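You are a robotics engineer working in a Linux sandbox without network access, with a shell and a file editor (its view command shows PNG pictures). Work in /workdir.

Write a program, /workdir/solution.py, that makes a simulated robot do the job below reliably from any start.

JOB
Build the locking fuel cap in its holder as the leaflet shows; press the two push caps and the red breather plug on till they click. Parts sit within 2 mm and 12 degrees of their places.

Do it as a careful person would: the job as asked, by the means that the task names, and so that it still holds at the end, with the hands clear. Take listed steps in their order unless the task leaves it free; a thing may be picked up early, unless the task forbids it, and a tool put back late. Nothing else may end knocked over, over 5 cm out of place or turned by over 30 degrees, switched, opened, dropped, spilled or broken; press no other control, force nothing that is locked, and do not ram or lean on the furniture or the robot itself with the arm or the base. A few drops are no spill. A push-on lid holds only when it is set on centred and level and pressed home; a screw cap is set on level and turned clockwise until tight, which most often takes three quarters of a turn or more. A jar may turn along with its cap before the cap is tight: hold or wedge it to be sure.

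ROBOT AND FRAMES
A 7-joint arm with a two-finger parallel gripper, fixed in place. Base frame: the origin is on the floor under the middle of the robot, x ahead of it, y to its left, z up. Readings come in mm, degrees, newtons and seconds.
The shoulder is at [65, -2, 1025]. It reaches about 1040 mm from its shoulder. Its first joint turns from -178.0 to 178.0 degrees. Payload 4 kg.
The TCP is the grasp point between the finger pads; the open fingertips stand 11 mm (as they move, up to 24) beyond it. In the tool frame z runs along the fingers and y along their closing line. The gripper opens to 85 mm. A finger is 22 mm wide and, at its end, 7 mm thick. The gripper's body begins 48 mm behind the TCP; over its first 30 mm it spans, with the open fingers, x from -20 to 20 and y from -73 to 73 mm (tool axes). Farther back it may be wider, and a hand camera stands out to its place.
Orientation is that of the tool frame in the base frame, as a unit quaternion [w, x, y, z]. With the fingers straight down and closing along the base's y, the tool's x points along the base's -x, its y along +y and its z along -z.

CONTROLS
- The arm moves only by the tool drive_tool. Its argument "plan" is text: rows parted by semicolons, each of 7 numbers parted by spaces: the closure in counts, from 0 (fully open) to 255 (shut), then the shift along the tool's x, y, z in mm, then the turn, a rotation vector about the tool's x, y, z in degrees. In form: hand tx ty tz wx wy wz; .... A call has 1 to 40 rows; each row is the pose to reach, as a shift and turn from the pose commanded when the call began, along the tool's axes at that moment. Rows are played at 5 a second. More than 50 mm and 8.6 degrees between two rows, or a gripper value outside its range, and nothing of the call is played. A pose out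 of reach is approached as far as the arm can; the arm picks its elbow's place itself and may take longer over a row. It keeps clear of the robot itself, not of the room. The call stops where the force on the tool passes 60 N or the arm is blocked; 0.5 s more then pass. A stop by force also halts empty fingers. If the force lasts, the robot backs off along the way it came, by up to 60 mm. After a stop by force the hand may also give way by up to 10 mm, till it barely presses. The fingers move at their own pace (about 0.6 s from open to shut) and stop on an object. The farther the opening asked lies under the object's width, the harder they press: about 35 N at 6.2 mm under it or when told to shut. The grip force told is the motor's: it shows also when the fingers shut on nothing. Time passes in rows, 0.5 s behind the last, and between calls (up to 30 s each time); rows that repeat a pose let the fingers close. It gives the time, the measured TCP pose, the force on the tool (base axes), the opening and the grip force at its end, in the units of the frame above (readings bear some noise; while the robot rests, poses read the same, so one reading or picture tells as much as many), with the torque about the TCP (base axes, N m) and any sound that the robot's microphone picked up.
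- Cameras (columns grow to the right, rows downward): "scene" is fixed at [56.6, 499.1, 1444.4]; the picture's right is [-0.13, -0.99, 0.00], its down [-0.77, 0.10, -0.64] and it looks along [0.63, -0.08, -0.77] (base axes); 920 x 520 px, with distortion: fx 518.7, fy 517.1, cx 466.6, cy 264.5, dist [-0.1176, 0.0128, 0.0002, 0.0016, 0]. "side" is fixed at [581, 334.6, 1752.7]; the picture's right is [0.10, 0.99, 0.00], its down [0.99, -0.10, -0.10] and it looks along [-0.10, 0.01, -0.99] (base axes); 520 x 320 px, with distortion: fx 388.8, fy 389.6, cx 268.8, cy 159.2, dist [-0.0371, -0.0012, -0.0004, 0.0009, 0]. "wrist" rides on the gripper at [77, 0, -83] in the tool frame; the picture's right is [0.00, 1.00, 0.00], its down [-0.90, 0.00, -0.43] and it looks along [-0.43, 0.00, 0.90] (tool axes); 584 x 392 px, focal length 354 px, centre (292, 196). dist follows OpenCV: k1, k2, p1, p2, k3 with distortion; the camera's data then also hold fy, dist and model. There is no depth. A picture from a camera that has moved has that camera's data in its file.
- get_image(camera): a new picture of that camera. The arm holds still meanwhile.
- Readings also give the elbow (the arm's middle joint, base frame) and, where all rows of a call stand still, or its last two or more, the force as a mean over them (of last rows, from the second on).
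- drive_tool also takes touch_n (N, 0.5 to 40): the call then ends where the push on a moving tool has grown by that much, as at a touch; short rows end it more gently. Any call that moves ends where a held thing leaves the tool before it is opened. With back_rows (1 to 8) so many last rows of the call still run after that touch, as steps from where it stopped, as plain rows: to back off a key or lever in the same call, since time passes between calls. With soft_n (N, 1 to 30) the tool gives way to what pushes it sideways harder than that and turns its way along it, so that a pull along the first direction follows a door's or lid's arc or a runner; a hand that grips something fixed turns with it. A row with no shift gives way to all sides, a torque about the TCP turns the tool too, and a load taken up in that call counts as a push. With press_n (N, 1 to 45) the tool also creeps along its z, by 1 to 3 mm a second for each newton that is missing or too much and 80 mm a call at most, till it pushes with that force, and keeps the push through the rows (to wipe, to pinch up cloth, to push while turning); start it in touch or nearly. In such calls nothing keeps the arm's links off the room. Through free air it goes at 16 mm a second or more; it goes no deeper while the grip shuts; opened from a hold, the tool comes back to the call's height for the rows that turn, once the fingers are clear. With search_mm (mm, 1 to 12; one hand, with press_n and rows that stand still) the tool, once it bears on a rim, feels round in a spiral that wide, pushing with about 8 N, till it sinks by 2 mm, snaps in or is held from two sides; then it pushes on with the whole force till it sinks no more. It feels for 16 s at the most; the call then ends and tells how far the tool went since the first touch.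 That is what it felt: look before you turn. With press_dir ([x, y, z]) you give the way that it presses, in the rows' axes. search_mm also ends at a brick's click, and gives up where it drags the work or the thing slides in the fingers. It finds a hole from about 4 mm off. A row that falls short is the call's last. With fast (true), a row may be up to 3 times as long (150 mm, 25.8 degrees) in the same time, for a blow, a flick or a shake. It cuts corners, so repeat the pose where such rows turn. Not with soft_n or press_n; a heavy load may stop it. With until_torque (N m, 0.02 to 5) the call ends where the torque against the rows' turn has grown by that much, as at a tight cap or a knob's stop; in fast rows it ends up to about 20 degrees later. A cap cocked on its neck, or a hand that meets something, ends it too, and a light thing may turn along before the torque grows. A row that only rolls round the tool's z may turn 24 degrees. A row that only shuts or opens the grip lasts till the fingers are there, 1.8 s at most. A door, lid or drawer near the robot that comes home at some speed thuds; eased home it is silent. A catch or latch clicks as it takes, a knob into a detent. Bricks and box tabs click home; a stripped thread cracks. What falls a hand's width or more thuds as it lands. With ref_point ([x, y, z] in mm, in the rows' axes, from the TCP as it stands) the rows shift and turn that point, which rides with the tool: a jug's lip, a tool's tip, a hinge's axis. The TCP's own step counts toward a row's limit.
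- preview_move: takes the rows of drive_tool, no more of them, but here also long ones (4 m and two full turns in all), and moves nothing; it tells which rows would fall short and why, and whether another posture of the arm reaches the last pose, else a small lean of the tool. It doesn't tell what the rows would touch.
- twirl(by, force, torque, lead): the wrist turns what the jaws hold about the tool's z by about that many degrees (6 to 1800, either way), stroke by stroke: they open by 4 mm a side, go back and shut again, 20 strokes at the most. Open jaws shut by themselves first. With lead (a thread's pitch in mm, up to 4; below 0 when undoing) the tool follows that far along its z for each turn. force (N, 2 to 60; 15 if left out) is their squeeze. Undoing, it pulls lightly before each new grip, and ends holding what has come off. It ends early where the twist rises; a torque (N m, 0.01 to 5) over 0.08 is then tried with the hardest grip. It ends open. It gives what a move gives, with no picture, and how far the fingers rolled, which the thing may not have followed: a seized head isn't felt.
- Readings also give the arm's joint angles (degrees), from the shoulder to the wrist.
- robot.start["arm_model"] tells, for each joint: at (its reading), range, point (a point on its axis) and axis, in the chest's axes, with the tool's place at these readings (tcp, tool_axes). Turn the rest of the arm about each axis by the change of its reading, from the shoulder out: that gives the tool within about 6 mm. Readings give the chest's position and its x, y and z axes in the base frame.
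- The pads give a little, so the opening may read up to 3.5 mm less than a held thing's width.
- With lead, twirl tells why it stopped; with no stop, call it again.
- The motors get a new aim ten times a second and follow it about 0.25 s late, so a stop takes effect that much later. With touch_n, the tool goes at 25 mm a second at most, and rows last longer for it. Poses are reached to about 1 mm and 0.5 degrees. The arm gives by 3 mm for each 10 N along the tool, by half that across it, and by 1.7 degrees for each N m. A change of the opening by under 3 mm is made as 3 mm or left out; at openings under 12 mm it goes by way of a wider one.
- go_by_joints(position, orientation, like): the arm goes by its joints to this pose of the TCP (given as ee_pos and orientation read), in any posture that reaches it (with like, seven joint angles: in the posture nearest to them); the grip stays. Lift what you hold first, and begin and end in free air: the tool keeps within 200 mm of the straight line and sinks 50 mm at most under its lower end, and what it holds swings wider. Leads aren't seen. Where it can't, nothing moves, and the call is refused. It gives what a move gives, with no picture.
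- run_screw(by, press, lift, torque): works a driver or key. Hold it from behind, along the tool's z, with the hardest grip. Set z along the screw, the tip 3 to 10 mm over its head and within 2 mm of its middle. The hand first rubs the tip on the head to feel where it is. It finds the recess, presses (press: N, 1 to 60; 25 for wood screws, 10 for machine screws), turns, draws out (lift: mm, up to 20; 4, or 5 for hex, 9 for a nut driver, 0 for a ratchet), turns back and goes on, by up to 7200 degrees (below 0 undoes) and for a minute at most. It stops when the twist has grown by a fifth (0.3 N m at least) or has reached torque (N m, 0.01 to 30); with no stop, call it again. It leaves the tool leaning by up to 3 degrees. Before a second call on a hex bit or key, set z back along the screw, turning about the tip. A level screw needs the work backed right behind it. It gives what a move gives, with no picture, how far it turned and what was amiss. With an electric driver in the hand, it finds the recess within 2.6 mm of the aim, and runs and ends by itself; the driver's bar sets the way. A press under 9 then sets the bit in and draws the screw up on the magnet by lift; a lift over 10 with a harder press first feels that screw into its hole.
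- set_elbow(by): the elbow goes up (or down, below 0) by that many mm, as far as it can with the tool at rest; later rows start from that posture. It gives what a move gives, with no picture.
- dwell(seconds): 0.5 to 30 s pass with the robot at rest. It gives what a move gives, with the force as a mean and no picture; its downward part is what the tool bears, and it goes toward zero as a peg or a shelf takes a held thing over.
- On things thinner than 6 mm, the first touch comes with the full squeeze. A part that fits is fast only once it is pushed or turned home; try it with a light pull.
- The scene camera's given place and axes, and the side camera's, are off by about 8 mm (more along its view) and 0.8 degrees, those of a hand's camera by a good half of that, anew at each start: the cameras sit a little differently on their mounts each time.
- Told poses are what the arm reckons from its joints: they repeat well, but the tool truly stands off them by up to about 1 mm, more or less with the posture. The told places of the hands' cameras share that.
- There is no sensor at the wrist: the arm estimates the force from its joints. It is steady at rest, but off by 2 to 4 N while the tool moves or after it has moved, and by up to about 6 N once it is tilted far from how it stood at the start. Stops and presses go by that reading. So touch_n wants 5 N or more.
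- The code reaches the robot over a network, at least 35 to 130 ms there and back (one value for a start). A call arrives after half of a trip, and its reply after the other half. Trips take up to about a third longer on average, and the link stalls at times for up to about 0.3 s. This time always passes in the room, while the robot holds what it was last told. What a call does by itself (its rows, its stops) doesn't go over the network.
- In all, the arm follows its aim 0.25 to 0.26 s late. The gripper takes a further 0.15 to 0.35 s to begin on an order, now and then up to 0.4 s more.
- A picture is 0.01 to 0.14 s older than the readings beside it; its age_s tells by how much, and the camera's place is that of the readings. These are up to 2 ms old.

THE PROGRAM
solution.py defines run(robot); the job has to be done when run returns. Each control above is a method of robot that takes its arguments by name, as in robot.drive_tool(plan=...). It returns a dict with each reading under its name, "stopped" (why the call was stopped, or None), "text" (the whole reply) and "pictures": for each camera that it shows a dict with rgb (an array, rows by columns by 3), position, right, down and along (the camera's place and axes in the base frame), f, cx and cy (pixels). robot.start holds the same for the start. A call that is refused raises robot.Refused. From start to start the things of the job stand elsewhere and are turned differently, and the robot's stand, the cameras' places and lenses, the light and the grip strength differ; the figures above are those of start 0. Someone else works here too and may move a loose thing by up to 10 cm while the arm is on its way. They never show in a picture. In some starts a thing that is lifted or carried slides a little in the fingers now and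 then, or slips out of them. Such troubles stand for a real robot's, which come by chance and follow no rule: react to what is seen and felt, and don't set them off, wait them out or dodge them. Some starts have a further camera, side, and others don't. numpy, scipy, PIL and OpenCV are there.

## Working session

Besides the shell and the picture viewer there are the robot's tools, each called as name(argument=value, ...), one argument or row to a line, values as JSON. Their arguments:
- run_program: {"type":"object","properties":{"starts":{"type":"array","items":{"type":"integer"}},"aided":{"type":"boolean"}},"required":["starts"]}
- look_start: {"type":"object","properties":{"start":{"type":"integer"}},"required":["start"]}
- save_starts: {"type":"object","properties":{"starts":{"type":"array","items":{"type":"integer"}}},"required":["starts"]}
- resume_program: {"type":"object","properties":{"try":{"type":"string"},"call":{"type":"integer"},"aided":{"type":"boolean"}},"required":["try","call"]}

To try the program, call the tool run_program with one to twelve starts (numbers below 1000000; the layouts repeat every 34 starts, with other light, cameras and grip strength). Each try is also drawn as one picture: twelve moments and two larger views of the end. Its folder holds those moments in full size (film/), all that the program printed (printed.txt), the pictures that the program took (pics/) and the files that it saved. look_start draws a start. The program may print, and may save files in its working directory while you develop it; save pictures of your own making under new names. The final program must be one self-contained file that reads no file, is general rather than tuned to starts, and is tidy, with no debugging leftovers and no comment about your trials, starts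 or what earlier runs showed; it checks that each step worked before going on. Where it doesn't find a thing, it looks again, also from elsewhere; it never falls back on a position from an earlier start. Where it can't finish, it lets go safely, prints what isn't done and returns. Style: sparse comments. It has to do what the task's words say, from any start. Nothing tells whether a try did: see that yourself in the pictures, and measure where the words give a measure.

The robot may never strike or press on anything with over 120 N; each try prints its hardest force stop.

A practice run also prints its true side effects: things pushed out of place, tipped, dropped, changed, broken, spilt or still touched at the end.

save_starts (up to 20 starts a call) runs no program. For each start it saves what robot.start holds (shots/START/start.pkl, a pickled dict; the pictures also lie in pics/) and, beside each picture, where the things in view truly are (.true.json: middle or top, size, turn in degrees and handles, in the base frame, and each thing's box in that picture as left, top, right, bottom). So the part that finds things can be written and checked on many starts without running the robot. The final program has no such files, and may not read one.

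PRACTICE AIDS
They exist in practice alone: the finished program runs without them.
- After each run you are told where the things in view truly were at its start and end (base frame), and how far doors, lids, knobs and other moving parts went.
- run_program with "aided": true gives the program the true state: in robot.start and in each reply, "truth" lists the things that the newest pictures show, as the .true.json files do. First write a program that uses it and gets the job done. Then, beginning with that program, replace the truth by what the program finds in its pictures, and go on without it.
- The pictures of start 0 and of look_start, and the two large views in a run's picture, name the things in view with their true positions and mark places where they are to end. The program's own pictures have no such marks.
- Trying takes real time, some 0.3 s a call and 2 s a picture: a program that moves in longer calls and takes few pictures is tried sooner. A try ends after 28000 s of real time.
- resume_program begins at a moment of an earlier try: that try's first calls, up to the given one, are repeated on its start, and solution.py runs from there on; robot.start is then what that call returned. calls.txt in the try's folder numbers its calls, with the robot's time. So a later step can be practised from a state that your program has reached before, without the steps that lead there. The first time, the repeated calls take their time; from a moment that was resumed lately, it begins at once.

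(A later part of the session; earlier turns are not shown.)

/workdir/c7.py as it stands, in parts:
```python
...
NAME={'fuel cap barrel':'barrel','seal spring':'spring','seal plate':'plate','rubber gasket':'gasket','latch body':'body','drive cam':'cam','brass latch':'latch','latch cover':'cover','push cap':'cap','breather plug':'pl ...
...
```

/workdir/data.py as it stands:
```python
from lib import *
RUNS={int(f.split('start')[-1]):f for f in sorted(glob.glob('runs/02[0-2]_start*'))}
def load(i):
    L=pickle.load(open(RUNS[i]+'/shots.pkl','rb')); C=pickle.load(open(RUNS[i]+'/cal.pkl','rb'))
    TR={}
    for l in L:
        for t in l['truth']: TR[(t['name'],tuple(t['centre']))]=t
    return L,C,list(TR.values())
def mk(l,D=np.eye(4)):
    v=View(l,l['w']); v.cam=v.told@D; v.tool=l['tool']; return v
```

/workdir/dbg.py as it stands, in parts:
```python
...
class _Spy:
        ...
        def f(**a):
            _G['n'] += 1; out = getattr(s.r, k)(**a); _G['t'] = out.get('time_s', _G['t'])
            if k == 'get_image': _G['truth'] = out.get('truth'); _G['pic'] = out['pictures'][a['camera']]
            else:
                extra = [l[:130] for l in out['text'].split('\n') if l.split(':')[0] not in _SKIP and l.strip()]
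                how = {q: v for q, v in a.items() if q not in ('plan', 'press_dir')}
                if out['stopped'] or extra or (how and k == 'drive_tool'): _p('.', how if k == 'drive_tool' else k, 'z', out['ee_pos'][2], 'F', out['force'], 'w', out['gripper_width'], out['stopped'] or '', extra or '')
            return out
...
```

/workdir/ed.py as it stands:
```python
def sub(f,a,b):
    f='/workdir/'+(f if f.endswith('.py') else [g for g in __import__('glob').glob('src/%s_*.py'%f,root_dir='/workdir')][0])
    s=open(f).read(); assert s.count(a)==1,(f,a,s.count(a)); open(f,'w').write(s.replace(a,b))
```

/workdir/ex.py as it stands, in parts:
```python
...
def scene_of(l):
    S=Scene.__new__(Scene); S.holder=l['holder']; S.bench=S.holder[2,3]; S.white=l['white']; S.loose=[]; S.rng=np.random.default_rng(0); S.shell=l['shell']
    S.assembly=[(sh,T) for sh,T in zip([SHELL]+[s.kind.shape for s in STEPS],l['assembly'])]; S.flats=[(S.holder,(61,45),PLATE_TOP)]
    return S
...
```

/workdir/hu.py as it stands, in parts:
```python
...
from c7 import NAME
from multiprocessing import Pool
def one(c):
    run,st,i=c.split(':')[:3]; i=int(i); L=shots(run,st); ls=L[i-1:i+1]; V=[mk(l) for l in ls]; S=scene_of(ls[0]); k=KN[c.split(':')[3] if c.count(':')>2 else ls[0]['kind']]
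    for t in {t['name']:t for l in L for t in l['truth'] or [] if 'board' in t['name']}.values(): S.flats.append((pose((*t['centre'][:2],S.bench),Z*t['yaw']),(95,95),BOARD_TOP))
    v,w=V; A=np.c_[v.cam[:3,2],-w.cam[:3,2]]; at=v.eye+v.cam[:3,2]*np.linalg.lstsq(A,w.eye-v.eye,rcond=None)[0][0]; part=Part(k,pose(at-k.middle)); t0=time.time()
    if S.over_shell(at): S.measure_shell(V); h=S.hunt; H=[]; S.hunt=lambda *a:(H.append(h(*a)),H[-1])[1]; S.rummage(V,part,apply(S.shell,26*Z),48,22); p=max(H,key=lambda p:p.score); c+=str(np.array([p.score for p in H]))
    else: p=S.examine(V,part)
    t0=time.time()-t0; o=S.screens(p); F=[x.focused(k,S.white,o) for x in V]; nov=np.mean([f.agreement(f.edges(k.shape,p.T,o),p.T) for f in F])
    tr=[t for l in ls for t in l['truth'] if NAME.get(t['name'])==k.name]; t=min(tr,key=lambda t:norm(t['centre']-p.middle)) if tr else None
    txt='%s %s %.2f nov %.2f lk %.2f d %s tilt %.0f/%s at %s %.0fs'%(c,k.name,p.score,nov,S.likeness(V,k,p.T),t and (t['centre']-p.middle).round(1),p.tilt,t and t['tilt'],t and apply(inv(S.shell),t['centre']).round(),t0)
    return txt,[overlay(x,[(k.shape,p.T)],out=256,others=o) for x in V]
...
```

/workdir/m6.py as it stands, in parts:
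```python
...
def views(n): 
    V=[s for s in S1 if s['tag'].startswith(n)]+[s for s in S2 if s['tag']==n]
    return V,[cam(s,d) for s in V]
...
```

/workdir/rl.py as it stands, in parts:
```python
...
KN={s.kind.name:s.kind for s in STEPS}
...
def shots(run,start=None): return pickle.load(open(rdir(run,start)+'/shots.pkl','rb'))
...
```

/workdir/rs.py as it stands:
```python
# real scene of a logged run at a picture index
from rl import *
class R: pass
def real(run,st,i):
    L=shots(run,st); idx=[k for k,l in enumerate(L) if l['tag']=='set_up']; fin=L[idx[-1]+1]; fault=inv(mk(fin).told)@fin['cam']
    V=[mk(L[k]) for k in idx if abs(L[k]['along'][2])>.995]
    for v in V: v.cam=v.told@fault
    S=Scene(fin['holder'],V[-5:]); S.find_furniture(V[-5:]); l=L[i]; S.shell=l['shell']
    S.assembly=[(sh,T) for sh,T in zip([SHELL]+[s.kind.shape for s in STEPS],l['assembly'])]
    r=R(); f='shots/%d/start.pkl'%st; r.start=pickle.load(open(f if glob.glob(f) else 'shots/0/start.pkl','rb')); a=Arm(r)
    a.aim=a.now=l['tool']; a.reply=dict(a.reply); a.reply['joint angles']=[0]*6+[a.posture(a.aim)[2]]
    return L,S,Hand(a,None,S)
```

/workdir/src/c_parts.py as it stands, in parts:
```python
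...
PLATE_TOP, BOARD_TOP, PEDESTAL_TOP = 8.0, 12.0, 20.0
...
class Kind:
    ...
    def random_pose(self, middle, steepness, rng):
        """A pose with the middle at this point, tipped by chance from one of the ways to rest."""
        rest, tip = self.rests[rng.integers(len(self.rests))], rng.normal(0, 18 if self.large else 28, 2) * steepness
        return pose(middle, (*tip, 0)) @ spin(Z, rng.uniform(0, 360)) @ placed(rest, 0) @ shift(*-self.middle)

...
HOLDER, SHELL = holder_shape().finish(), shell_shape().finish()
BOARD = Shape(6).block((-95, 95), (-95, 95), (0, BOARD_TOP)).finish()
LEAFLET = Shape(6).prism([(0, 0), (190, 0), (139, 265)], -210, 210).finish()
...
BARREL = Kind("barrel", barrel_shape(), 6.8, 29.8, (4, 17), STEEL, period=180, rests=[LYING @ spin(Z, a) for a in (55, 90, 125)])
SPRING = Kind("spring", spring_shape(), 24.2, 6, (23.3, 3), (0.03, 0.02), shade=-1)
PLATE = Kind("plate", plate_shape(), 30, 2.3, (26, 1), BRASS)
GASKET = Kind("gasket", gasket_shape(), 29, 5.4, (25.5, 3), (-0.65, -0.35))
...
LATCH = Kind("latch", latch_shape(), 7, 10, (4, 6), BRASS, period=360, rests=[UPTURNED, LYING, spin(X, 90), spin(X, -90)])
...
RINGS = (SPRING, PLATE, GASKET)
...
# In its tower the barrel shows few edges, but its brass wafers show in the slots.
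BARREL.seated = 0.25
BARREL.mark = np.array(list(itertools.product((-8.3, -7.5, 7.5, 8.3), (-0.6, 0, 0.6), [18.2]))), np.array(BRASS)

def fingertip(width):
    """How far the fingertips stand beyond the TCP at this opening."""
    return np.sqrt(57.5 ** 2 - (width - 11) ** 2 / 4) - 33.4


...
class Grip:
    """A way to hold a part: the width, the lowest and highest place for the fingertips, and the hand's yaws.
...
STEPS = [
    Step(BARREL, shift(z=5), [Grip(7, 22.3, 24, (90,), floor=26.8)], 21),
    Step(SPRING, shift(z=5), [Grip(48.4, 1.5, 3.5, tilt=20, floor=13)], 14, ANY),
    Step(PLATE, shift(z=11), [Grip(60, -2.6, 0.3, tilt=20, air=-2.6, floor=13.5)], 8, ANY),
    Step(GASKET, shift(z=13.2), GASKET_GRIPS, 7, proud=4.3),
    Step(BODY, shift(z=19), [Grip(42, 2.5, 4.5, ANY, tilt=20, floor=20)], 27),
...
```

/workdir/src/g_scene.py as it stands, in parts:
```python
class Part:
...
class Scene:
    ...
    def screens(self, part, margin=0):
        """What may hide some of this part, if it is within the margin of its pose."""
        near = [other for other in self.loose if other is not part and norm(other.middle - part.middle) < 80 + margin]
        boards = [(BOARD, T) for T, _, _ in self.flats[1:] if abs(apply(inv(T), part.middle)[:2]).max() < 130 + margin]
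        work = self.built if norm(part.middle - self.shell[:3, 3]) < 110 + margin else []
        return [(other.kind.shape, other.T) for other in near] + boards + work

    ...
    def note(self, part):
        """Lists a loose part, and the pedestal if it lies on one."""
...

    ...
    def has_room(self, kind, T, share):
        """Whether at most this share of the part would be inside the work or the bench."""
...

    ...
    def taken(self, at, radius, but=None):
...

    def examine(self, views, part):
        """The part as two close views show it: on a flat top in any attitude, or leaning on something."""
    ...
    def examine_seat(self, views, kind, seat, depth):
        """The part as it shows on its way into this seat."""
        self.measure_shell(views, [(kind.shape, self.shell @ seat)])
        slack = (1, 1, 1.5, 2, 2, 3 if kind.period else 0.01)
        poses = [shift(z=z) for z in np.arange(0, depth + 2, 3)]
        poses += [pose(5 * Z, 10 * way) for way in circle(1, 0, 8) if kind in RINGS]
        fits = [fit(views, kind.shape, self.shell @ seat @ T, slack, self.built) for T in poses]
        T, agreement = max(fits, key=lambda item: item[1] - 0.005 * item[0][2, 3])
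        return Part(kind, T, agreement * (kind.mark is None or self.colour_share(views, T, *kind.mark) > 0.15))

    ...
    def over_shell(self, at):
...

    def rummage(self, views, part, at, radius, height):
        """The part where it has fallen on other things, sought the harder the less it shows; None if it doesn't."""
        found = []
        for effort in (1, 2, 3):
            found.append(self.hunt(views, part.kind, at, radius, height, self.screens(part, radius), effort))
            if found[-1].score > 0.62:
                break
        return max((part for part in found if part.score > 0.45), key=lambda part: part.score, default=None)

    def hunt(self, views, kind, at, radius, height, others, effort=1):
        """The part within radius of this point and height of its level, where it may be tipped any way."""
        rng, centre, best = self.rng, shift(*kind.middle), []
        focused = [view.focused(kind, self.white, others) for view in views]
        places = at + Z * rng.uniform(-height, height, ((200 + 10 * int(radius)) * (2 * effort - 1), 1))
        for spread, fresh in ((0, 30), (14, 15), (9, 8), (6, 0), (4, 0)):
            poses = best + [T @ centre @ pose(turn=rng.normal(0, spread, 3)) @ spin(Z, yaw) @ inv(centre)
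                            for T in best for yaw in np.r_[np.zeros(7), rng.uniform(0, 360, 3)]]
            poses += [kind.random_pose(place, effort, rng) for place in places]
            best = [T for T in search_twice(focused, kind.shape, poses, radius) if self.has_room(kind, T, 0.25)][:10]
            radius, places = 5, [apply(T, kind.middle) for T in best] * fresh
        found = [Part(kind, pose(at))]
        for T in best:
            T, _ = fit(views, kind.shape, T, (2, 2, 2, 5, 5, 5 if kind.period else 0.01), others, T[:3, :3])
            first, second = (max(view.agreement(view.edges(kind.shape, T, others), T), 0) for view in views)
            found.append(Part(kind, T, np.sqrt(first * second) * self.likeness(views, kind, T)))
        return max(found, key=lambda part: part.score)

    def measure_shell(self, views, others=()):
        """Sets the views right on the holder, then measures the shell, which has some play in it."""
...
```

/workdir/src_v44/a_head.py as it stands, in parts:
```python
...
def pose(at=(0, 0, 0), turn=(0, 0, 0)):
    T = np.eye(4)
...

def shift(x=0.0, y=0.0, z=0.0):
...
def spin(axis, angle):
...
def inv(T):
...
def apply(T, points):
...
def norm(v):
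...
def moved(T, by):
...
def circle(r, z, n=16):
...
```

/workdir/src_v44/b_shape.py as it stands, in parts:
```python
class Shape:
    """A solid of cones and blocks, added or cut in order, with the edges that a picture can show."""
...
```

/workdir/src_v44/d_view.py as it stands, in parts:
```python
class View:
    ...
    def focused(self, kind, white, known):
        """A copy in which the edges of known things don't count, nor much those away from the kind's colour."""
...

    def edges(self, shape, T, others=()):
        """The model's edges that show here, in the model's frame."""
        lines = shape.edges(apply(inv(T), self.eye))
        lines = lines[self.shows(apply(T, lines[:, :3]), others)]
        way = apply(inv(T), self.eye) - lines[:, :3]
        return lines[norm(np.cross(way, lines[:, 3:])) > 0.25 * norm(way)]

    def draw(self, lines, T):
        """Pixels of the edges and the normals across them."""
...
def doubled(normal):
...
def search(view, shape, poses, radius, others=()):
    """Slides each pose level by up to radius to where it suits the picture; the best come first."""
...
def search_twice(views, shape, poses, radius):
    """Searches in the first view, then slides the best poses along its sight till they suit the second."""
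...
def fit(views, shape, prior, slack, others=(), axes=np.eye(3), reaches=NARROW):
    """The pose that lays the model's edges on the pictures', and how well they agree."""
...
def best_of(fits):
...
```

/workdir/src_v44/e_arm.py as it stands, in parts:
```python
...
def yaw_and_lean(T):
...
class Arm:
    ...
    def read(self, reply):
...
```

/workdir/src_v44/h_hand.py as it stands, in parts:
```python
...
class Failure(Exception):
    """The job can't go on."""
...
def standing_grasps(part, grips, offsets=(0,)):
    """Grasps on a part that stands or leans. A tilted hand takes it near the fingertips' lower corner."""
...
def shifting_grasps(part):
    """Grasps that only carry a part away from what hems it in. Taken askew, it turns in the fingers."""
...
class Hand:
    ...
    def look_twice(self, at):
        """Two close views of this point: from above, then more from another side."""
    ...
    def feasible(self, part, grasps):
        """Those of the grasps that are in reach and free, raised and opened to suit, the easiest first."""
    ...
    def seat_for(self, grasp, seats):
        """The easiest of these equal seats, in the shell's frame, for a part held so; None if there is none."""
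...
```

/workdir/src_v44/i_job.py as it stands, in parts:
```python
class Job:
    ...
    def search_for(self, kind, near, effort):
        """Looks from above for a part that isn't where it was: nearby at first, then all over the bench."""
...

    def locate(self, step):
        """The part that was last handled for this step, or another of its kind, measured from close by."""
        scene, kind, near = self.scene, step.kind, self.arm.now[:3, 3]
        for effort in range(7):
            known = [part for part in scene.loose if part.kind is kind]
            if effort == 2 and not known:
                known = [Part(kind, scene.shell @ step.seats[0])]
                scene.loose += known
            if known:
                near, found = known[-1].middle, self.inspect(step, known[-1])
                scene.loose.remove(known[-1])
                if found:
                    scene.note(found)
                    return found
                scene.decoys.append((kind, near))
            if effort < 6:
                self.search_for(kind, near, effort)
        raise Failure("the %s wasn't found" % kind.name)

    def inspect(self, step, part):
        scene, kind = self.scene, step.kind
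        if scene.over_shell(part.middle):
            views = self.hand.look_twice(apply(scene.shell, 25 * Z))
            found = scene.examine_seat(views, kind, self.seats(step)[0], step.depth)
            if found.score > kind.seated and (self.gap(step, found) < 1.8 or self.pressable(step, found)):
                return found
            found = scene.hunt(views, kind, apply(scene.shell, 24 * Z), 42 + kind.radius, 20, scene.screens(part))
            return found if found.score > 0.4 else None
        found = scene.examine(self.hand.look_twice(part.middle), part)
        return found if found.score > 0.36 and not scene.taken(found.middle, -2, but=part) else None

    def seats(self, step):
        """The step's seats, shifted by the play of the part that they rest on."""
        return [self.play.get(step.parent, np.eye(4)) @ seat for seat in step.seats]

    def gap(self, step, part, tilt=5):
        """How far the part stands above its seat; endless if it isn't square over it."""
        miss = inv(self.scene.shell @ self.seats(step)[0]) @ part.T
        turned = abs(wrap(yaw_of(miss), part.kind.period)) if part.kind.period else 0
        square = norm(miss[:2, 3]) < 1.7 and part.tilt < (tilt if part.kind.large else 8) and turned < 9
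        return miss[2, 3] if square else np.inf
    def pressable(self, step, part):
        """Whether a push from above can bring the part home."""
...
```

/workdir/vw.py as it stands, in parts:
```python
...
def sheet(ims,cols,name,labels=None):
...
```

View /workdir/pics/a.png

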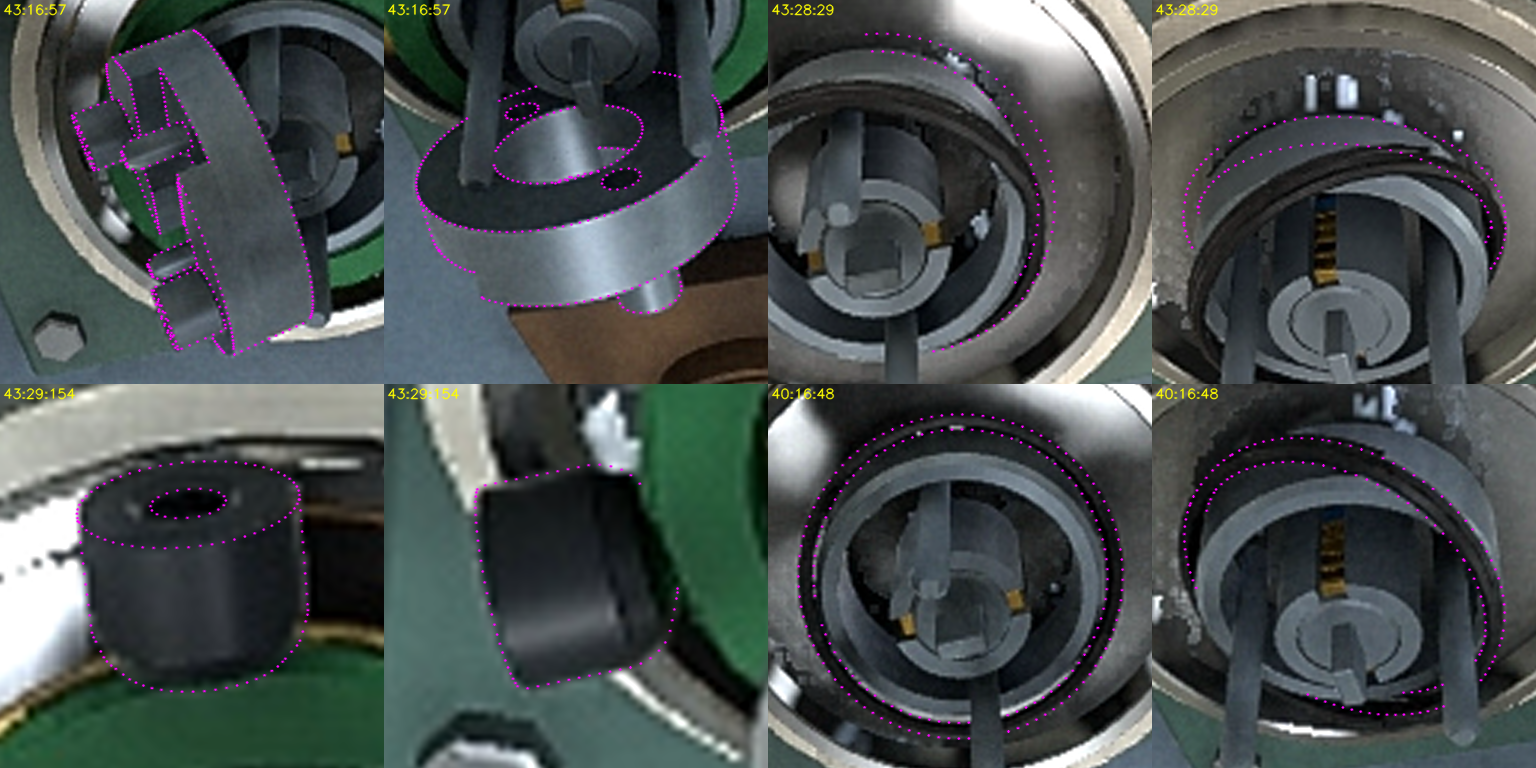

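```bash
cd /workdir && export OMP_NUM_THREADS=1 OPENBLAS_NUM_THREADS=1; python - <<'E'
from ed import sub
sub('d','''    def edges(self, shape, T, others=()):
        """The model's edges that show here''','''    def blurred(self, pixels):
        view = copy.copy(self)
        view.grain = cv2.GaussianBlur(self.grain, (0, 0), pixels)
        return view

    def edges(self, shape, T, others=()):
        """The model's edges that show here''')
sub('g','''        for spread, fresh in ((0, 30), (14, 15), (9, 8), (6, 0), (4, 0)):
''','''        reach = radius
        for spread, fresh in ((20, 30), (14, 15), (9, 8), (6, 0), (4, 0)):
            soft = [view.blurred(spread * kind.radius / BL) for view in focused]
''')
sub('g','''            best = [T for T in search_twice(focused, kind.shape, poses, radius) if self.has_room(kind, T, 0.25)][:10]
            radius, places = 5,''','''            best = [T for T in search_twice(soft, kind.shape, poses, reach)
                    if norm((apply(T, kind.middle) - at)[:2]) < radius + 5 and self.has_room(kind, T, 0.25)][:10]
            reach, places = 5,''')
sub('c','BOARD = Shape(6)','BOARD = Shape(2)')
sub('g','''        poses += [pose(5 * Z, 10 * way) for way in circle(1, 0, 8) if kind in RINGS]
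''','''        poses += [pose(0.42 * tip * Z, tip * way) for tip in (10, 19) for way in circle(1, 0, tip) if kind in RINGS]
''')
sub('hu.py','from multiprocessing import Pool','from multiprocessing import Pool\nimport os,lib; lib.BL=float(os.environ.get("BL",140)); cv2.setNumThreads(1)')
E
cat se.py; timeout 570 python hu.py 43:16:57 43:16:66 43:28:29 43:29:53 43:30:36 43:28:70 43:29:154 40:16:48
```

```text
# seat test: present vs absent. se.py runs
from rl import *
from ex import scene_of
from c7 import NAME
from multiprocessing import Pool
cv2.setNumThreads(1)
def cases(run):
    for d in sorted(glob.glob('runs/%03d_start*'%run)):
        L=pickle.load(open(d+'/shots.pkl','rb')); i=0; last={}
        while i<len(L)-1:
            if L[i]['tag'].endswith('locate') and L[i+1]['tag'].endswith('locate'):
                v=mk(L[i]); w=mk(L[i+1]); A=np.c_[v.cam[:3,2],-w.cam[:3,2]]; at=v.eye+v.cam[:3,2]*np.linalg.lstsq(A,w.eye-v.eye,rcond=None)[0][0]
                if norm(at-apply(L[i]['shell'],25*Z))<8: last[len(L[i]['assembly'])-1]=i
                i+=1
            i+=1
        for n,i in last.items():
            if n+1 in last or n==11:
                yield d,i,L[i:i+2],n,L[i]['assembly']
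                if n<11: yield d,i,L[i:i+2],n+1,L[last[n+1]]['assembly']
def one(c):
    d,i,ls,n,asm=c; V=[mk(l) for l in ls]; S=scene_of(dict(ls[0],assembly=asm)); st=STEPS[n]; k=st.kind
    at=apply(S.shell@st.seats[0],k.middle)
    there=any(NAME.get(t['name'])==k.name and norm(t['centre']-at)<3.5 for l in ls for t in l['truth'])
    p=S.examine_seat(V,k,st.seats[0],st.depth)
    hid=[]
    for v in V:
        G=Group(S.built); ln=v.edges(G,np.eye(4)); ln=ln[k.shape.hides(apply(inv(p.T),ln[:,:3]),apply(inv(p.T),v.eye))]
        hid.append(v.agreement(ln,np.eye(4)))
    tn=[np.median(v.tones(apply(p.T,k.core))[1],0)[:2]-S.white for v in V]
    lk=S.colour_share(V,p.T,*k.mark) if k.mark else 1
    return k.name,there,(p.score,np.mean(hid),lk,(inv(S.shell@st.seats[0])@p.T)[2,3]),d[5:],i
if __name__=='__main__':
    C=[c for r in sys.argv[1].split(',') for c in cases(int(r))]
    with Pool(2) as P: R=P.map(one,C,1)
    for k in KN:
        for there in (True,False):
            r=np.array([r[2] for r in R if r[0]==k and r[1]==there])
            if len(r): print(k,'IN ' if there else 'out',len(r),'score',r[:,0].min().round(2),r[:,0].max().round(2),'hid',r[:,1].min().round(2),r[:,1].max().round(2),'lk',r[:,2].min().round(2),r[:,2].max().round(2),'z',r[:,3].min().round(1),r[:,3].max().round(1))
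43:16:57[0.15 0.18 0.15] body 0.18 nov 0.13 lk 0.90 d [-44.2  10.3  18. ] tilt 85/68 at [-14.   4.  40.] 76s
43:16:66[0.16 0.17 0.09] body 0.17 nov 0.11 lk 0.94 d [-44.   10.   16.9] tilt 72/68 at [-14.   4.  40.] 77s
43:28:29[0.52 0.23 0.48] spring 0.52 nov 0.33 lk 0.99 d [ 2.6  1.8 -2.9] tilt 8/19 at [-1. -1. 16.] 63s
43:29:53[0.71] spring 0.71 nov 0.56 lk 0.91 d [ 0.8  0.3 -0.6] tilt 17/20 at [-0.  2. 15.] 11s
43:30:36[0.18 0.34 0.35] spring 0.35 nov 0.30 lk 0.90 d [-147.    67.1  -19.6] tilt 54/17 at [-141.  -44.   14.] 66s
43:28:70[0.4  0.39 0.4 ] cam 0.40 nov 0.41 lk 0.98 d [-208.5 -334.9 -756. ] tilt 101/90 at [ 127. -349. -741.] 57s
43:29:154[0.52 0.51 0.53] cap 0.53 nov 0.45 lk 1.00 d [-0.1 -1.1 -1.9] tilt 67/102 at [-8. 34. 17.] 53s
40:16:48[0.69] spring 0.69 nov 0.48 lk 0.99 d [-0.3 -0.4 -1.3] tilt 21/21 at [ 1.  1. 16.] 11s
```

```bash
cd /workdir && export OMP_NUM_THREADS=1 OPENBLAS_NUM_THREADS=1; cat > h3.py <<'E'
from rs import *
from ex import scene_of
from c7 import NAME
run,st,i=43,16,57
L=shots(run,st); ls=L[i-1:i+1]; V=[mk(l) for l in ls]; S=scene_of(ls[0]); k=KN[ls[0]['kind']]; S.measure_shell(V)
for t in {t['name']:t for l in L for t in l['truth'] or [] if 'board' in t['name']}.values(): S.flats.append((pose((*t['centre'][:2],S.bench),Z*t['yaw']),(95,95),BOARD_TOP))
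t=min([t for l in ls for t in l['truth'] if NAME.get(t['name'])==k.name],key=lambda t:norm(t['centre']-S.shell[:3,3])); at=apply(S.shell,26*Z); o=S.screens(Part(k,pose(at)),48); F=[x.focused(k,S.white,o) for x in V]
P=[pose(t['centre'],Z*a)@spin(X,t['tilt'])@spin(Z,b)@shift(*-k.middle) for a in range(0,360,8) for b in range(0,k.period or 1,10)]
B=search_twice(F,k.shape,P,6)[:8]; T,q=best_of(fit(V,k.shape,T,(2,2,2,5,5,5),o,T[:3,:3]) for T in B)
rng=np.random.default_rng(0); c=shift(*k.middle)
RP=[k.random_pose(at+Z*rng.uniform(-22,22),2.5,rng) for _ in range(400)]
for bl in (0.5,2,3,5):
    G=F[0].blurred(bl); r=search(G,k.shape,RP,48); print('blur',bl,'random top',np.array([r[n][0] for n in (0,4,10,40,200)]),[round(norm((apply(P,k.middle)-at)[:2])) for _,P in r[:12]])
    for e in (0,5,10,15,20,30):
        Q=[]
        for _ in range(15):
            a=rng.normal(0,1,3); Q.append(moved(T@c@pose(turn=a/norm(a)*e)@inv(c),Z*rng.uniform(-e,e)/2))
        print('  err',e,np.array([x[0] for x in search(G,k.shape,Q,10)])[[0,7]],end='')
    print()
sheet([np.uint8(np.clip(norm(f.grain)*255,0,255))[...,None].repeat(3,2) for f in F]+[v.rgb for v in V],2,'a',['']*4)
E
timeout 500 python h3.py
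```

```text
blur 0.5 random top [0.36 0.28 0.23 0.18 0.12] [61, 81, 73, 34, 47, 37, 75, 54, 68, 28, 45, 70]
  err 0 [0.51 0.51]  err 5 [0.29 0.23]  err 10 [0.38 0.19]  err 15 [0.29 0.21]  err 20 [0.32 0.15]  err 30 [0.19 0.12]
blur 2 random top [0.32 0.22 0.18 0.14 0.09] [58, 81, 74, 47, 34, 68, 81, 53, 85, 70, 39, 28]
  err 0 [0.26 0.26]  err 5 [0.25 0.16]  err 10 [0.16 0.1 ]  err 15 [0.19 0.09]  err 20 [0.12 0.08]  err 30 [0.16 0.07]
blur 3 random top [0.3  0.21 0.17 0.12 0.08] [58, 81, 73, 47, 68, 82, 85, 51, 34, 64, 63, 38]
  err 0 [0.17 0.17]  err 5 [0.16 0.13]  err 10 [0.14 0.08]  err 15 [0.15 0.07]  err 20 [0.09 0.06]  err 30 [0.08 0.05]
blur 5 random top [0.27 0.19 0.15 0.11 0.06] [58, 82, 73, 47, 68, 78, 85, 73, 51, 60, 63, 39]
  err 0 [0.08 0.08]  err 5 [0.08 0.07]  err 10 [0.06 0.05]  err 15 [0.07 0.04]  err 20 [0.06 0.04]  err 30 [0.07 0.04]
```

View /workdir/pics/a.png

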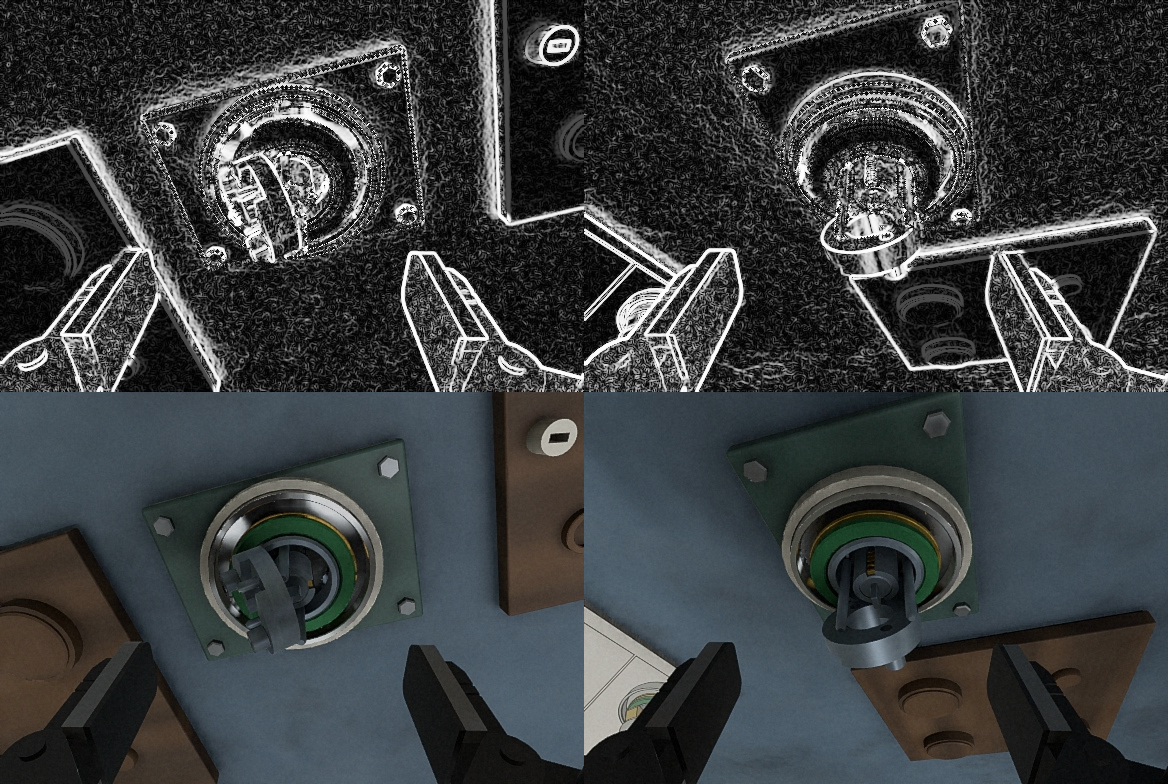

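```bash
cd /workdir && export OMP_NUM_THREADS=1 OPENBLAS_NUM_THREADS=1; python - <<'E'
from ed import sub
sub('d','''    def blurred(self, pixels):
        view = copy.copy(self)
        view.grain = cv2.GaussianBlur(self.grain, (0, 0), pixels)
        return view

''','')
sub('g','''            soft = [view.blurred(spread * kind.radius / BL) for view in focused]
''','')
sub('g','search_twice(soft,','search_twice(focused,')
sub('g','((20, 30), (14','((0, 30), (14')
sub('c','BOARD = Shape(2)','BOARD = Shape(6)')
sub('d','''    found = []
    for score, T in search(views[0], shape, poses, radius)[:60]:
        lines, way = views[1].edges(shape, T), T[:3, 3] - views[0].eye
        depths = (moved(T, way / norm(way) * by) for by in np.arange(-12, 12, 0.8))
''','''    found = []
    for score, T in search(views[0], shape, poses, radius)[:40 + len(poses) // 10]:
        lines, way = views[1].edges(shape, T), T[:3, 3] - views[0].eye
        score *= views[0].variety(shape, T) * views[1].variety(shape, T)
        depths = (moved(T, way / norm(way) * by) for by in np.arange(-12, 12, 0.8))
''')
sub('d','''    def pull(self, points, normal):''','''    def variety(self, shape, T):
        """Near 0 where the model's edges all run one way, so that any straight edge would suit them."""
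        normal = self.draw(self.edges(shape, T), T)[1]
        return 1 - norm(doubled(normal).sum(0) / max(len(normal), 1))

    def pull(self, points, normal):''')
E
timeout 570 python hu.py 43:16:57 43:16:66 43:28:29 43:29:53 43:30:36 43:28:70 43:29:154 40:16:48
```

```text
43:16:57[0.18 0.22 0.6 ] body 0.60 nov 0.55 lk 1.00 d [-0.5  0.3 -0.3] tilt 68/68 at [-14.   4.  40.] 88s
43:16:66[0.   0.16 0.18] body 0.18 nov 0.15 lk 1.00 d [ 1.  -0.3  1.4] tilt 95/68 at [-14.   4.  40.] 88s
43:28:29[0.38 0.52 0.55] spring 0.55 nov 0.34 lk 0.99 d [ 1.2  1.5 -5.1] tilt 11/19 at [-1. -1. 16.] 71s
43:29:53[0.72] spring 0.72 nov 0.57 lk 0.92 d [ 0.8  0.3 -0.6] tilt 16/20 at [-0.  2. 15.] 12s
43:30:36[0.36 0.34 0.36] spring 0.36 nov 0.25 lk 0.95 d [-127.    59.9   -9.4] tilt 14/17 at [-141.  -44.   14.] 73s
43:28:70[0.36 0.37 0.42] cam 0.42 nov 0.41 lk 0.98 d [-208.  -334.4 -753.1] tilt 102/90 at [ 127. -349. -741.] 60s
43:29:154[0.52 0.53 0.52] cap 0.53 nov 0.45 lk 1.00 d [-0.1 -1.1 -1.9] tilt 67/102 at [-8. 34. 17.] 56s
40:16:48[0.68] spring 0.68 nov 0.48 lk 0.96 d [-0.2 -0.4 -1.3] tilt 21/21 at [ 1.  1. 16.] 13s
```

```bash
cd /workdir && export OMP_NUM_THREADS=1 OPENBLAS_NUM_THREADS=1; python - <<'E'
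from ed import sub
s=open('src/g_scene.py').read(); a=s.index('    def rummage'); b=s.index('    def hunt'); open('src/g_scene.py','w').write(s[:a]+s[b:])
sub('g','''((200 + 10 * int(radius)) * (2 * effort - 1), 1))
        reach = radius
''','''((200 + 10 * int(radius)) * effort, 1))
        reach, steepness = radius, min(effort, 2.5)
''')
sub('g','kind.random_pose(place, effort, rng)','kind.random_pose(place, rng.uniform(1, steepness), rng)')
sub('g','for T in best] * fresh','for T in best] * fresh * effort')
s=open('src/i_job.py').read(); a=s.index('    def locate'); b=s.index('    def seats')
s=s[:a]+'''    def locate(self, step):
        """The step's part, measured from close by; of two like parts, the one that was last handled."""
        scene, kind = self.scene, step.kind
        known = [part for part in scene.loose if part.kind is kind]
        near = known[-1].middle if known else self.arm.now[:3, 3]
        for effort in range(7):
            found = None
            for part in [part for part in scene.loose if part.kind is kind and part not in known[:-1]][-1:]:
                found = self.inspect(step, part)
                scene.loose.remove(part)
                scene.decoys += [] if found else [(kind, part.middle)]
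            if not found and effort in (2, 5):
                found = self.rummage(step, near)
            if found:
                scene.note(found)
                return found
            if effort < 6:
                self.search_for(kind, near, effort)
        raise Failure("the %s wasn't found" % kind.name)

    def inspect(self, step, part):
        """The part as it shows about its supposed place; None if it isn't there."""
        scene = self.scene
        if scene.over_shell(part.middle):
            return self.inspect_shell(step, part, 1, 0.55)
        found = scene.examine(self.hand.look_twice(part.middle), part)
        return found if found.score > (0.62 if scene.taken(found.middle, -2, but=part) else 0.36) else None

    def inspect_shell(self, step, part, effort, least):
        scene, kind, middle = self.scene, step.kind, apply(self.scene.shell, 25 * Z)
        views = self.hand.look_twice(middle)
        found = scene.examine_seat(views, kind, self.seats(step)[0], step.depth)
        plain = self.gap(step, found) < 1.8 or self.pressable(step, found) or kind is SPRING
        if plain and found.score > kind.seated:
            return found
        found = scene.hunt(views, kind, middle, 48, 21, scene.screens(part, 48), effort)
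        return found if found.score > least else None

    def rummage(self, step, near):
        """Looks for a part that may have fallen into the shell or on another part, the nearest first."""
        scene, kind = self.scene, step.kind
        seated = Part(kind, scene.shell @ step.seats[0])
        for other in sorted([seated, *scene.loose], key=lambda other: norm(other.middle - near)):
            if other is seated:
                found = self.inspect_shell(step, seated, 5, 0.45)
            else:
                at, radius = other.middle + 4 * Z, other.kind.radius + kind.radius
                found = scene.hunt(self.hand.look_twice(at), kind, at, radius, 9, scene.screens(Part(kind, pose(at)), radius))
            if found and found.score > (0 if other is seated else 0.5):
                return found
        return None

'''+s[b:]
open('src/i_job.py','w').write(s)
sub('c',"BARREL.seated = 0.25\n","BARREL.seated, SPRING.seated = 0.25, 0.6\n")
sub('hu.py',"h=S.hunt; H=[]; S.hunt=lambda *a:(H.append(h(*a)),H[-1])[1]; S.rummage(V,part,apply(S.shell,26*Z),48,22); p=max(H,key=lambda p:p.score); c+=str(np.array([p.score for p in H]))","S.rng=np.random.default_rng(int(os.environ.get('SEED',0))); p=S.examine_seat(V,k,STEPS[len(S.assembly)-1].seats[0],STEPS[len(S.assembly)-1].depth) if os.environ.get('SEAT') else S.hunt(V,k,apply(S.shell,25*Z),48,21,S.screens(part,48),int(os.environ.get('EF',1)))")
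E
SEAT=1 timeout 570 python hu.py 43:28:29 43:28:31 43:28:33 43:29:53 43:29:55 43:29:57 43:30:36  40:16:48 40:16:50
```

```text
43:28:29 spring 0.81 nov 0.46 lk 0.93 d [-0.2 -0.   0.4] tilt 19/19 at [-1. -1. 16.] 1s
43:28:31 spring 0.71 nov 0.43 lk 0.95 d [-0.4 -0.6  1.6] tilt 19/21 at [-0. -2. 17.] 1s
43:28:33 spring 0.77 nov 0.53 lk 0.97 d [ 0.2 -0.   0.4] tilt 20/19 at [ 1.  0. 16.] 1s
43:29:53 spring 0.76 nov 0.54 lk 0.88 d [1.1 0.6 0.6] tilt 18/20 at [-0.  2. 15.] 1s
43:29:55 spring 0.80 nov 0.58 lk 0.94 d [1.6 0.4 0.1] tilt 20/20 at [ 1.  2. 15.] 1s
43:29:57 spring 0.81 nov 0.50 lk 0.91 d [ 1.1  0.3 -0.1] tilt 17/16 at [ 1.  0. 15.] 1s
43:30:36 spring 0.46 nov 0.33 lk 0.88 d [-130.1   68.4    7.2] tilt 2/17 at [-141.  -43.   14.] 1s
40:16:48 spring 0.70 nov 0.48 lk 0.95 d [ 0.3 -0.2 -0.2] tilt 22/21 at [ 1.  1. 16.] 1s
40:16:50 spring 0.89 nov 0.77 lk 0.87 d [-0.2  0.  -0.5] tilt 1/0 at [ 0. -0.  8.] 1s
```

View /workdir/pics/a.png

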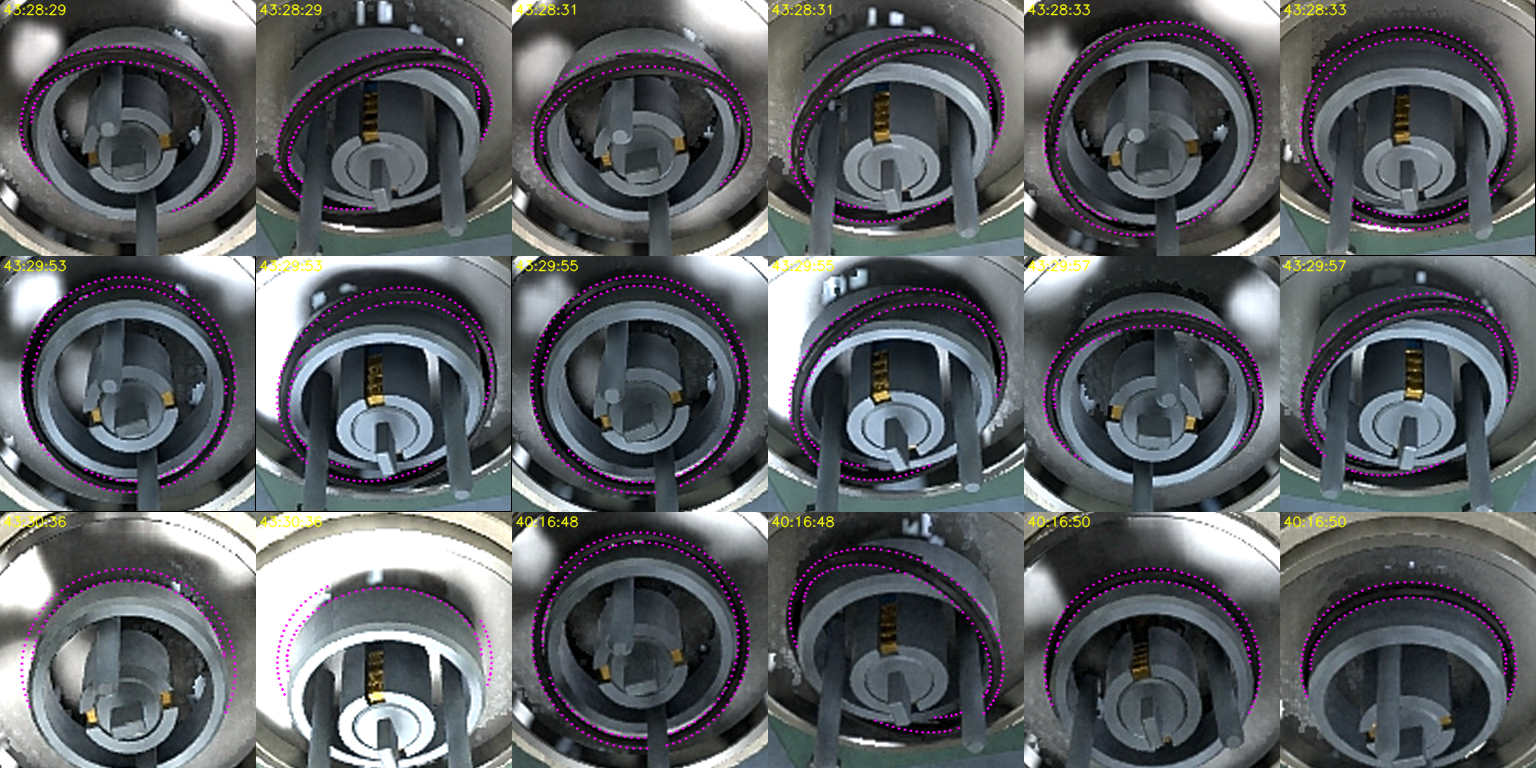

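```bash
cd /workdir && export OMP_NUM_THREADS=1 OPENBLAS_NUM_THREADS=1; python - <<'E'
from ed import sub
sub('i','''        if part.kind in RINGS:
            return self.gap(step, part, 20) < step.depth''','''        if part.kind in (PLATE, GASKET):
            return self.gap(step, part, 20) < step.depth''')
sub('i','width = min(2 * kind.radius - 3, 47) if kind in RINGS else 0','width = 47 if kind in RINGS else 0')
sub('h','''        grip = Grip(np.ptp(span), 0, 2, least=''','''        grip = Grip(np.ptp(span), 0, 6 if z > 0.9 or kind is LATCH else 2.5, least=''')
E
cat > h4.py <<'E'
from mc import *
for i in (18,22,26):
    L,S,H=real(44,30,i); p=S.hunt([mk(L[i-1]),mk(L[i])],BARREL,apply(S.shell,25*Z),48,21,S.built); S.loose.append(p); print(p.score,p.tilt,apply(inv(S.shell),p.middle))
    for g in H.feasible(p,shifting_grasps(p))[:4]: print('  ',round(g.cost),yaw_and_lean(g.T),g.width,g.opening,round(g.give,1),apply(inv(p.T)@g.T,Z*fingertip(g.width)))
for run,st,i in ((43,28,29),(43,29,53)):
    L,S,H=real(run,st,i); p=S.examine_seat([mk(L[i-1]),mk(L[i])],SPRING,STEPS[1].seats[0],14); S.loose.append(p); print(p.score,p.tilt,apply(inv(S.shell),p.middle))
    for g in H.feasible(p,standing_grasps(p,STEPS[1].grips))[:4]: print('  ',round(g.cost),yaw_and_lean(g.T),g.T[2,1].round(2),g.width,g.opening,round(g.give,1),apply(inv(p.T)@g.T,Z*fingertip(g.width)),H.seat_for(g,STEPS[1].seats) is not None)
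E
timeout 500 python h4.py
```

```text
0.6564800555871019 82.86463611596577 [-26.3   12.38  14.96]
   33 (np.float64(-59.879849578923896), array([-0., -0.,  0.])) 30.84756445561152 44.84756445561152 3.4 [-1.71 -5.07 14.45]
   36 (np.float64(120.12015042107612), array([ 0.,  0., -0.])) 30.84756445561152 44.84756445561152 3.4 [-1.71 -5.07 14.45]
   46 (np.float64(-59.879849578923896), array([12.97,  7.53, -0.  ])) 30.84756445561152 44.84756445561152 1.3 [ 1.84 -5.79 14.89]
   46 (np.float64(-74.87984957892388), array([-0., -0.,  0.])) 31.22809022378533 45.22809022378533 3.4 [-1.84 -3.9  15.05]
0.5952425427861339 83.39651229910166 [-26.62  12.11  15.38]
   31 (np.float64(-59.846254448845016), array([-0., -0.,  0.])) 30.786973645784656 44.786973645784656 3.8 [ 2.16  5.08 14.44]
   34 (np.float64(120.15374555115501), array([ 0.,  0., -0.])) 30.786973645784656 44.786973645784656 3.8 [ 2.16  5.08 14.44]
   41 (np.float64(-59.846254448845016), array([12.97,  7.53, -0.  ])) 30.786973645784656 44.786973645784656 2.4 [-0.7   5.84 14.77]
   43 (np.float64(120.15374555115501), array([12.97,  7.53, -0.  ])) 30.786973645784656 44.786973645784656 2.4 [-0.7   5.84 14.77]
0.6369153698743252 82.70761465372931 [-26.54  11.95  15.08]
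   33 (np.float64(-59.92800425479927), array([-0., -0.,  0.])) 30.864942172909082 44.86494217290908 3.5 [-1.8  -5.09 14.43]
   36 (np.float64(120.07199574520072), array([ 0.,  0., -0.])) 30.864942172909082 44.86494217290908 3.5 [-1.8  -5.09 14.43]
   44 (np.float64(-59.92800425479927), array([12.98,  7.52, -0.  ])) 30.864942172909082 44.86494217290908 2.1 [ 1.06 -5.82 14.79]
   45 (np.float64(120.07199574520072), array([12.98,  7.52, -0.  ])) 30.864942172909082 44.86494217290908 2.1 [ 1.06 -5.82 14.79]
0.8013056437302921 19.120826744263823 [-0.72 -1.25 15.96]
   35 (np.float64(-166.19564556400857), array([-0.36, -4.28,  0.  ])) 0.02 48.4 58.4 1.6 [-2.82 -4.91  3.44] True
   35 (np.float64(-166.25547853580252), array([-1.55,  0.57,  0.  ])) 0.02 48.4 58.4 2.0 [-2.82 -4.88  3.55] True
   40 (np.float64(179.60619032620284), array([ 3.53,  1.17, -0.  ])) -0.06 48.4 58.4 1.5 [-3.9  -3.86  4.01] True
   43 (np.float64(-166.13562652476472), array([ 0.84, -9.14,  0.  ])) 0.02 48.4 58.4 0.3 [-2.14 -3.8   4.  ] True
0.7675930039064389 18.140886593563177 [-0.72  0.94 14.8 ]
   35 (np.float64(-121.08882664999481), array([ 1.55, -1.02,  0.  ])) 0.0 48.4 58.4 2.0 [-1.46  5.45  3.55] True
   36 (np.float64(-121.09211050089726), array([-2.73,  1.56,  0.  ])) 0.0 48.4 58.4 1.4 [-1.45  5.42  3.63] True
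   44 (np.float64(-121.09540222251195), array([-7.01,  4.14,  0.  ])) 0.0 48.4 58.4 0.1 [-1.12  4.17  4.21] True
```

```bash
cd /workdir && export OMP_NUM_THREADS=1 OPENBLAS_NUM_THREADS=1; cat > lh.py <<'E'
import glob,re,sys,numpy as np
np.set_printoptions(precision=2,suppress=True)
for kind in sys.argv[2:]:
  R=[]
  for d in sorted(glob.glob('runs/*_start*')):
    if int(d[5:8])<int(sys.argv[1]) or int(d[5:8]) in(40,43): continue
    L=open(d+'/log.txt').read().split('\n'); cur=None; r=None
    for l in L:
        t=l[11:].strip()
        if t.startswith('advance'): cur=t.split()[-1]; n=t.split()[-2]
        elif cur!=kind: continue
        elif t.startswith('take ->'): r=dict(d=d[5:],n=n,f={},hit='',goal=None); 
        elif t.startswith('measure_load fit') and r:
            p=t.split()[3]
            if p not in r['f']: r['f'][p]=[float(x) for x in t.split('[')[1].split(']')[0].split()][:2]+[float(t.split()[5])]
        elif t.startswith('align ->') and r and not r['goal']: r['goal']=float(t.split()[4]); r['lag']=t.split('now-goal')[1]; R.append(r)
        elif t.startswith(". {'") and r and r['goal'] and 'touch_n\': 8' not in t: r['hit']+=' %.1f'%(float(t.split(' z ')[1].split()[0])-r['goal'])
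  for r in sorted(R,key=lambda r:np.array(list(r['f'].values()))[1:,0].sum()):
    f=np.array(list(r['f'].values())); print(r['d'],r['n'],'fresh',f[0],'later',f[1:,:2].sum(0),f[1:,2],r['hit'])
E
python lh.py 37 latch
```

```text
Traceback (most recent call last):
  File "/workdir/lh.py", line 7, in <module>
    L=open(d+'/log.txt').read().split('\n'); cur=None; r=None
      ~~~~^^^^^^^^^^^^^^
FileNotFoundError: [Errno 2] No such file or directory: 'runs/039_start11/log.txt'
```

```bash
cd /workdir && python lh.py 41 latch
```

```text
044_start32 7 fresh [0.19 0.07 0.75] later [-0.1   0.15] [0.76 0.83]  -0.4
044_start33 7 fresh [-0.12 -0.07  0.84] later [-0.03 -0.09] [0.73 0.8  0.81]  -0.4
044_start30 7 fresh [-0.11  0.03  0.8 ] later [-0.02  0.09] [0.74 0.83]  -0.7
042_start23 7 fresh [0.17 0.12 0.79] later [-0.01 -0.02] [0.79 0.81]  -0.4
044_start28 7 fresh [-0.12 -0.11  0.83] later [ 0.   -0.04] [0.74 0.8 ]  -0.1
044_start31 6 fresh [ 0.22 -0.13  0.76] later [0.02 0.  ] [0.75 0.82]  -0.7
042_start20 6 fresh [0.69 0.76 0.68] later [ 0.05 -0.02] [0.65 0.68 0.69]  0.4
041_start16 7 fresh [-0.05  0.21  0.85] later [0.05 0.09] [0.73 0.77]  3.7 3.5 -1.1
042_start26 7 fresh [ 0.19 -0.55  0.76] later [0.05 0.  ] [0.74 0.76]  1.0
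044_start32 6 fresh [0.04 0.16 0.86] later [ 0.05 -0.07] [0.76 0.83 0.83]  -0.3
042_start21 6 fresh [ 0.29 -0.05  0.84] later [0.06 0.01] [0.8  0.78 0.79 0.8 ]  -0.3
044_start33 6 fresh [0.19 0.06 0.85] later [0.06 0.05] [0.75 0.72 0.72 0.71]  -0.3
041_start15 7 fresh [-0.11 -0.09  0.77] later [0.07 0.05] [0.79 0.79]  -0.3
041_start16 6 fresh [0.6  0.03 0.77] later [0.07 0.01] [0.67 0.67]  3.6 3.6 -1.0
042_start21 7 fresh [-0.    0.02  0.82] later [ 0.08 -0.02] [0.76 0.78]  -0.2
042_start23 6 fresh [-0.34 -0.11  0.8 ] later [ 0.08 -0.08] [0.7  0.73 0.73]  7.5 3.5 -1.2
042_start26 6 fresh [ 0.16 -0.59  0.73] later [ 0.08 -0.03] [0.74 0.76]  -0.1
041_start18 7 fresh [-0.02 -0.11  0.78] later [0.09 0.02] [0.8  0.79 0.78]  -0.3
044_start28 6 fresh [0.16 0.05 0.83] later [0.09 0.19] [0.75 0.76]  -0.2
044_start16 7 fresh [-0.21  0.2   0.84] later [0.1 0.1] [0.75 0.79]  -0.3
042_start24 6 fresh [ 0.18 -0.01  0.82] later [0.11 0.04] [0.7  0.73]  -0.3
044_start16 6 fresh [0.28 0.04 0.76] later [0.11 0.  ] [0.66 0.7  0.69]  3.4 -0.4
041_start15 6 fresh [-0.52 -0.14  0.82] later [ 0.11 -0.01] [0.7  0.72 0.73 0.74]  7.3 7.3 -0.7
044_start30 6 fresh [0.1  0.05 0.87] later [ 0.12 -0.01] [0.75 0.82]  3.2 -0.6
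041_start18 6 fresh [ 0.08 -0.16  0.78] later [0.12 0.07] [0.71 0.74]  -0.6
042_start20 7 fresh [0.31 0.67 0.68] later [0.12 0.01] [0.75 0.76 0.74]  3.0 0.1
041_start13 6 fresh [-0.18  0.06  0.75] later [ 0.15 -0.04] [0.71 0.72 0.71 0.73]  -0.1
042_start24 7 fresh [-0.2   0.02  0.78] later [0.15 0.03] [0.79 0.79]  7.3 7.3 -1.0
042_start27 6 fresh [ 0.22 -0.02  0.78] later [0.21 0.01] [0.7  0.71]  7.6 7.5 -0.8
041_start19 6 fresh [-0.07  0.04  0.78] later [0.25 0.02] [0.68 0.69]  -0.4
041_start13 7 fresh [0.07 0.05 0.74] later [ 0.28 -0.04] [0.74 0.78]  -0.1
042_start27 7 fresh [-0.42 -0.02  0.78] later [ 0.31 -0.02] [0.71 0.79]  -0.1
041_start14 7 fresh [0.09 0.14 0.76] later [ 0.32 -0.02] [0.71 0.75]  0.0
044_start25 7 fresh [-0.34  0.07  0.77] later [ 0.35 -0.07] [0.73 0.77]  7.9 -0.1
041_start19 7 fresh [-0.03 -0.05  0.76] later [0.42 0.  ] [0.77 0.77]  -0.1
041_start14 6 fresh [-0.07  0.14  0.72] later [0.44 0.06] [0.63 0.71 0.72]  9.0 8.1 -1.5
044_start25 6 fresh [ 0.3  -0.03  0.77] later [ 0.64 -0.01] [0.62 0.76 0.75 0.75]  -0.7
044_start31 7 fresh [-0.17 -0.1   0.77] later [1.02 0.27] [0.73 0.76]  0.4
```

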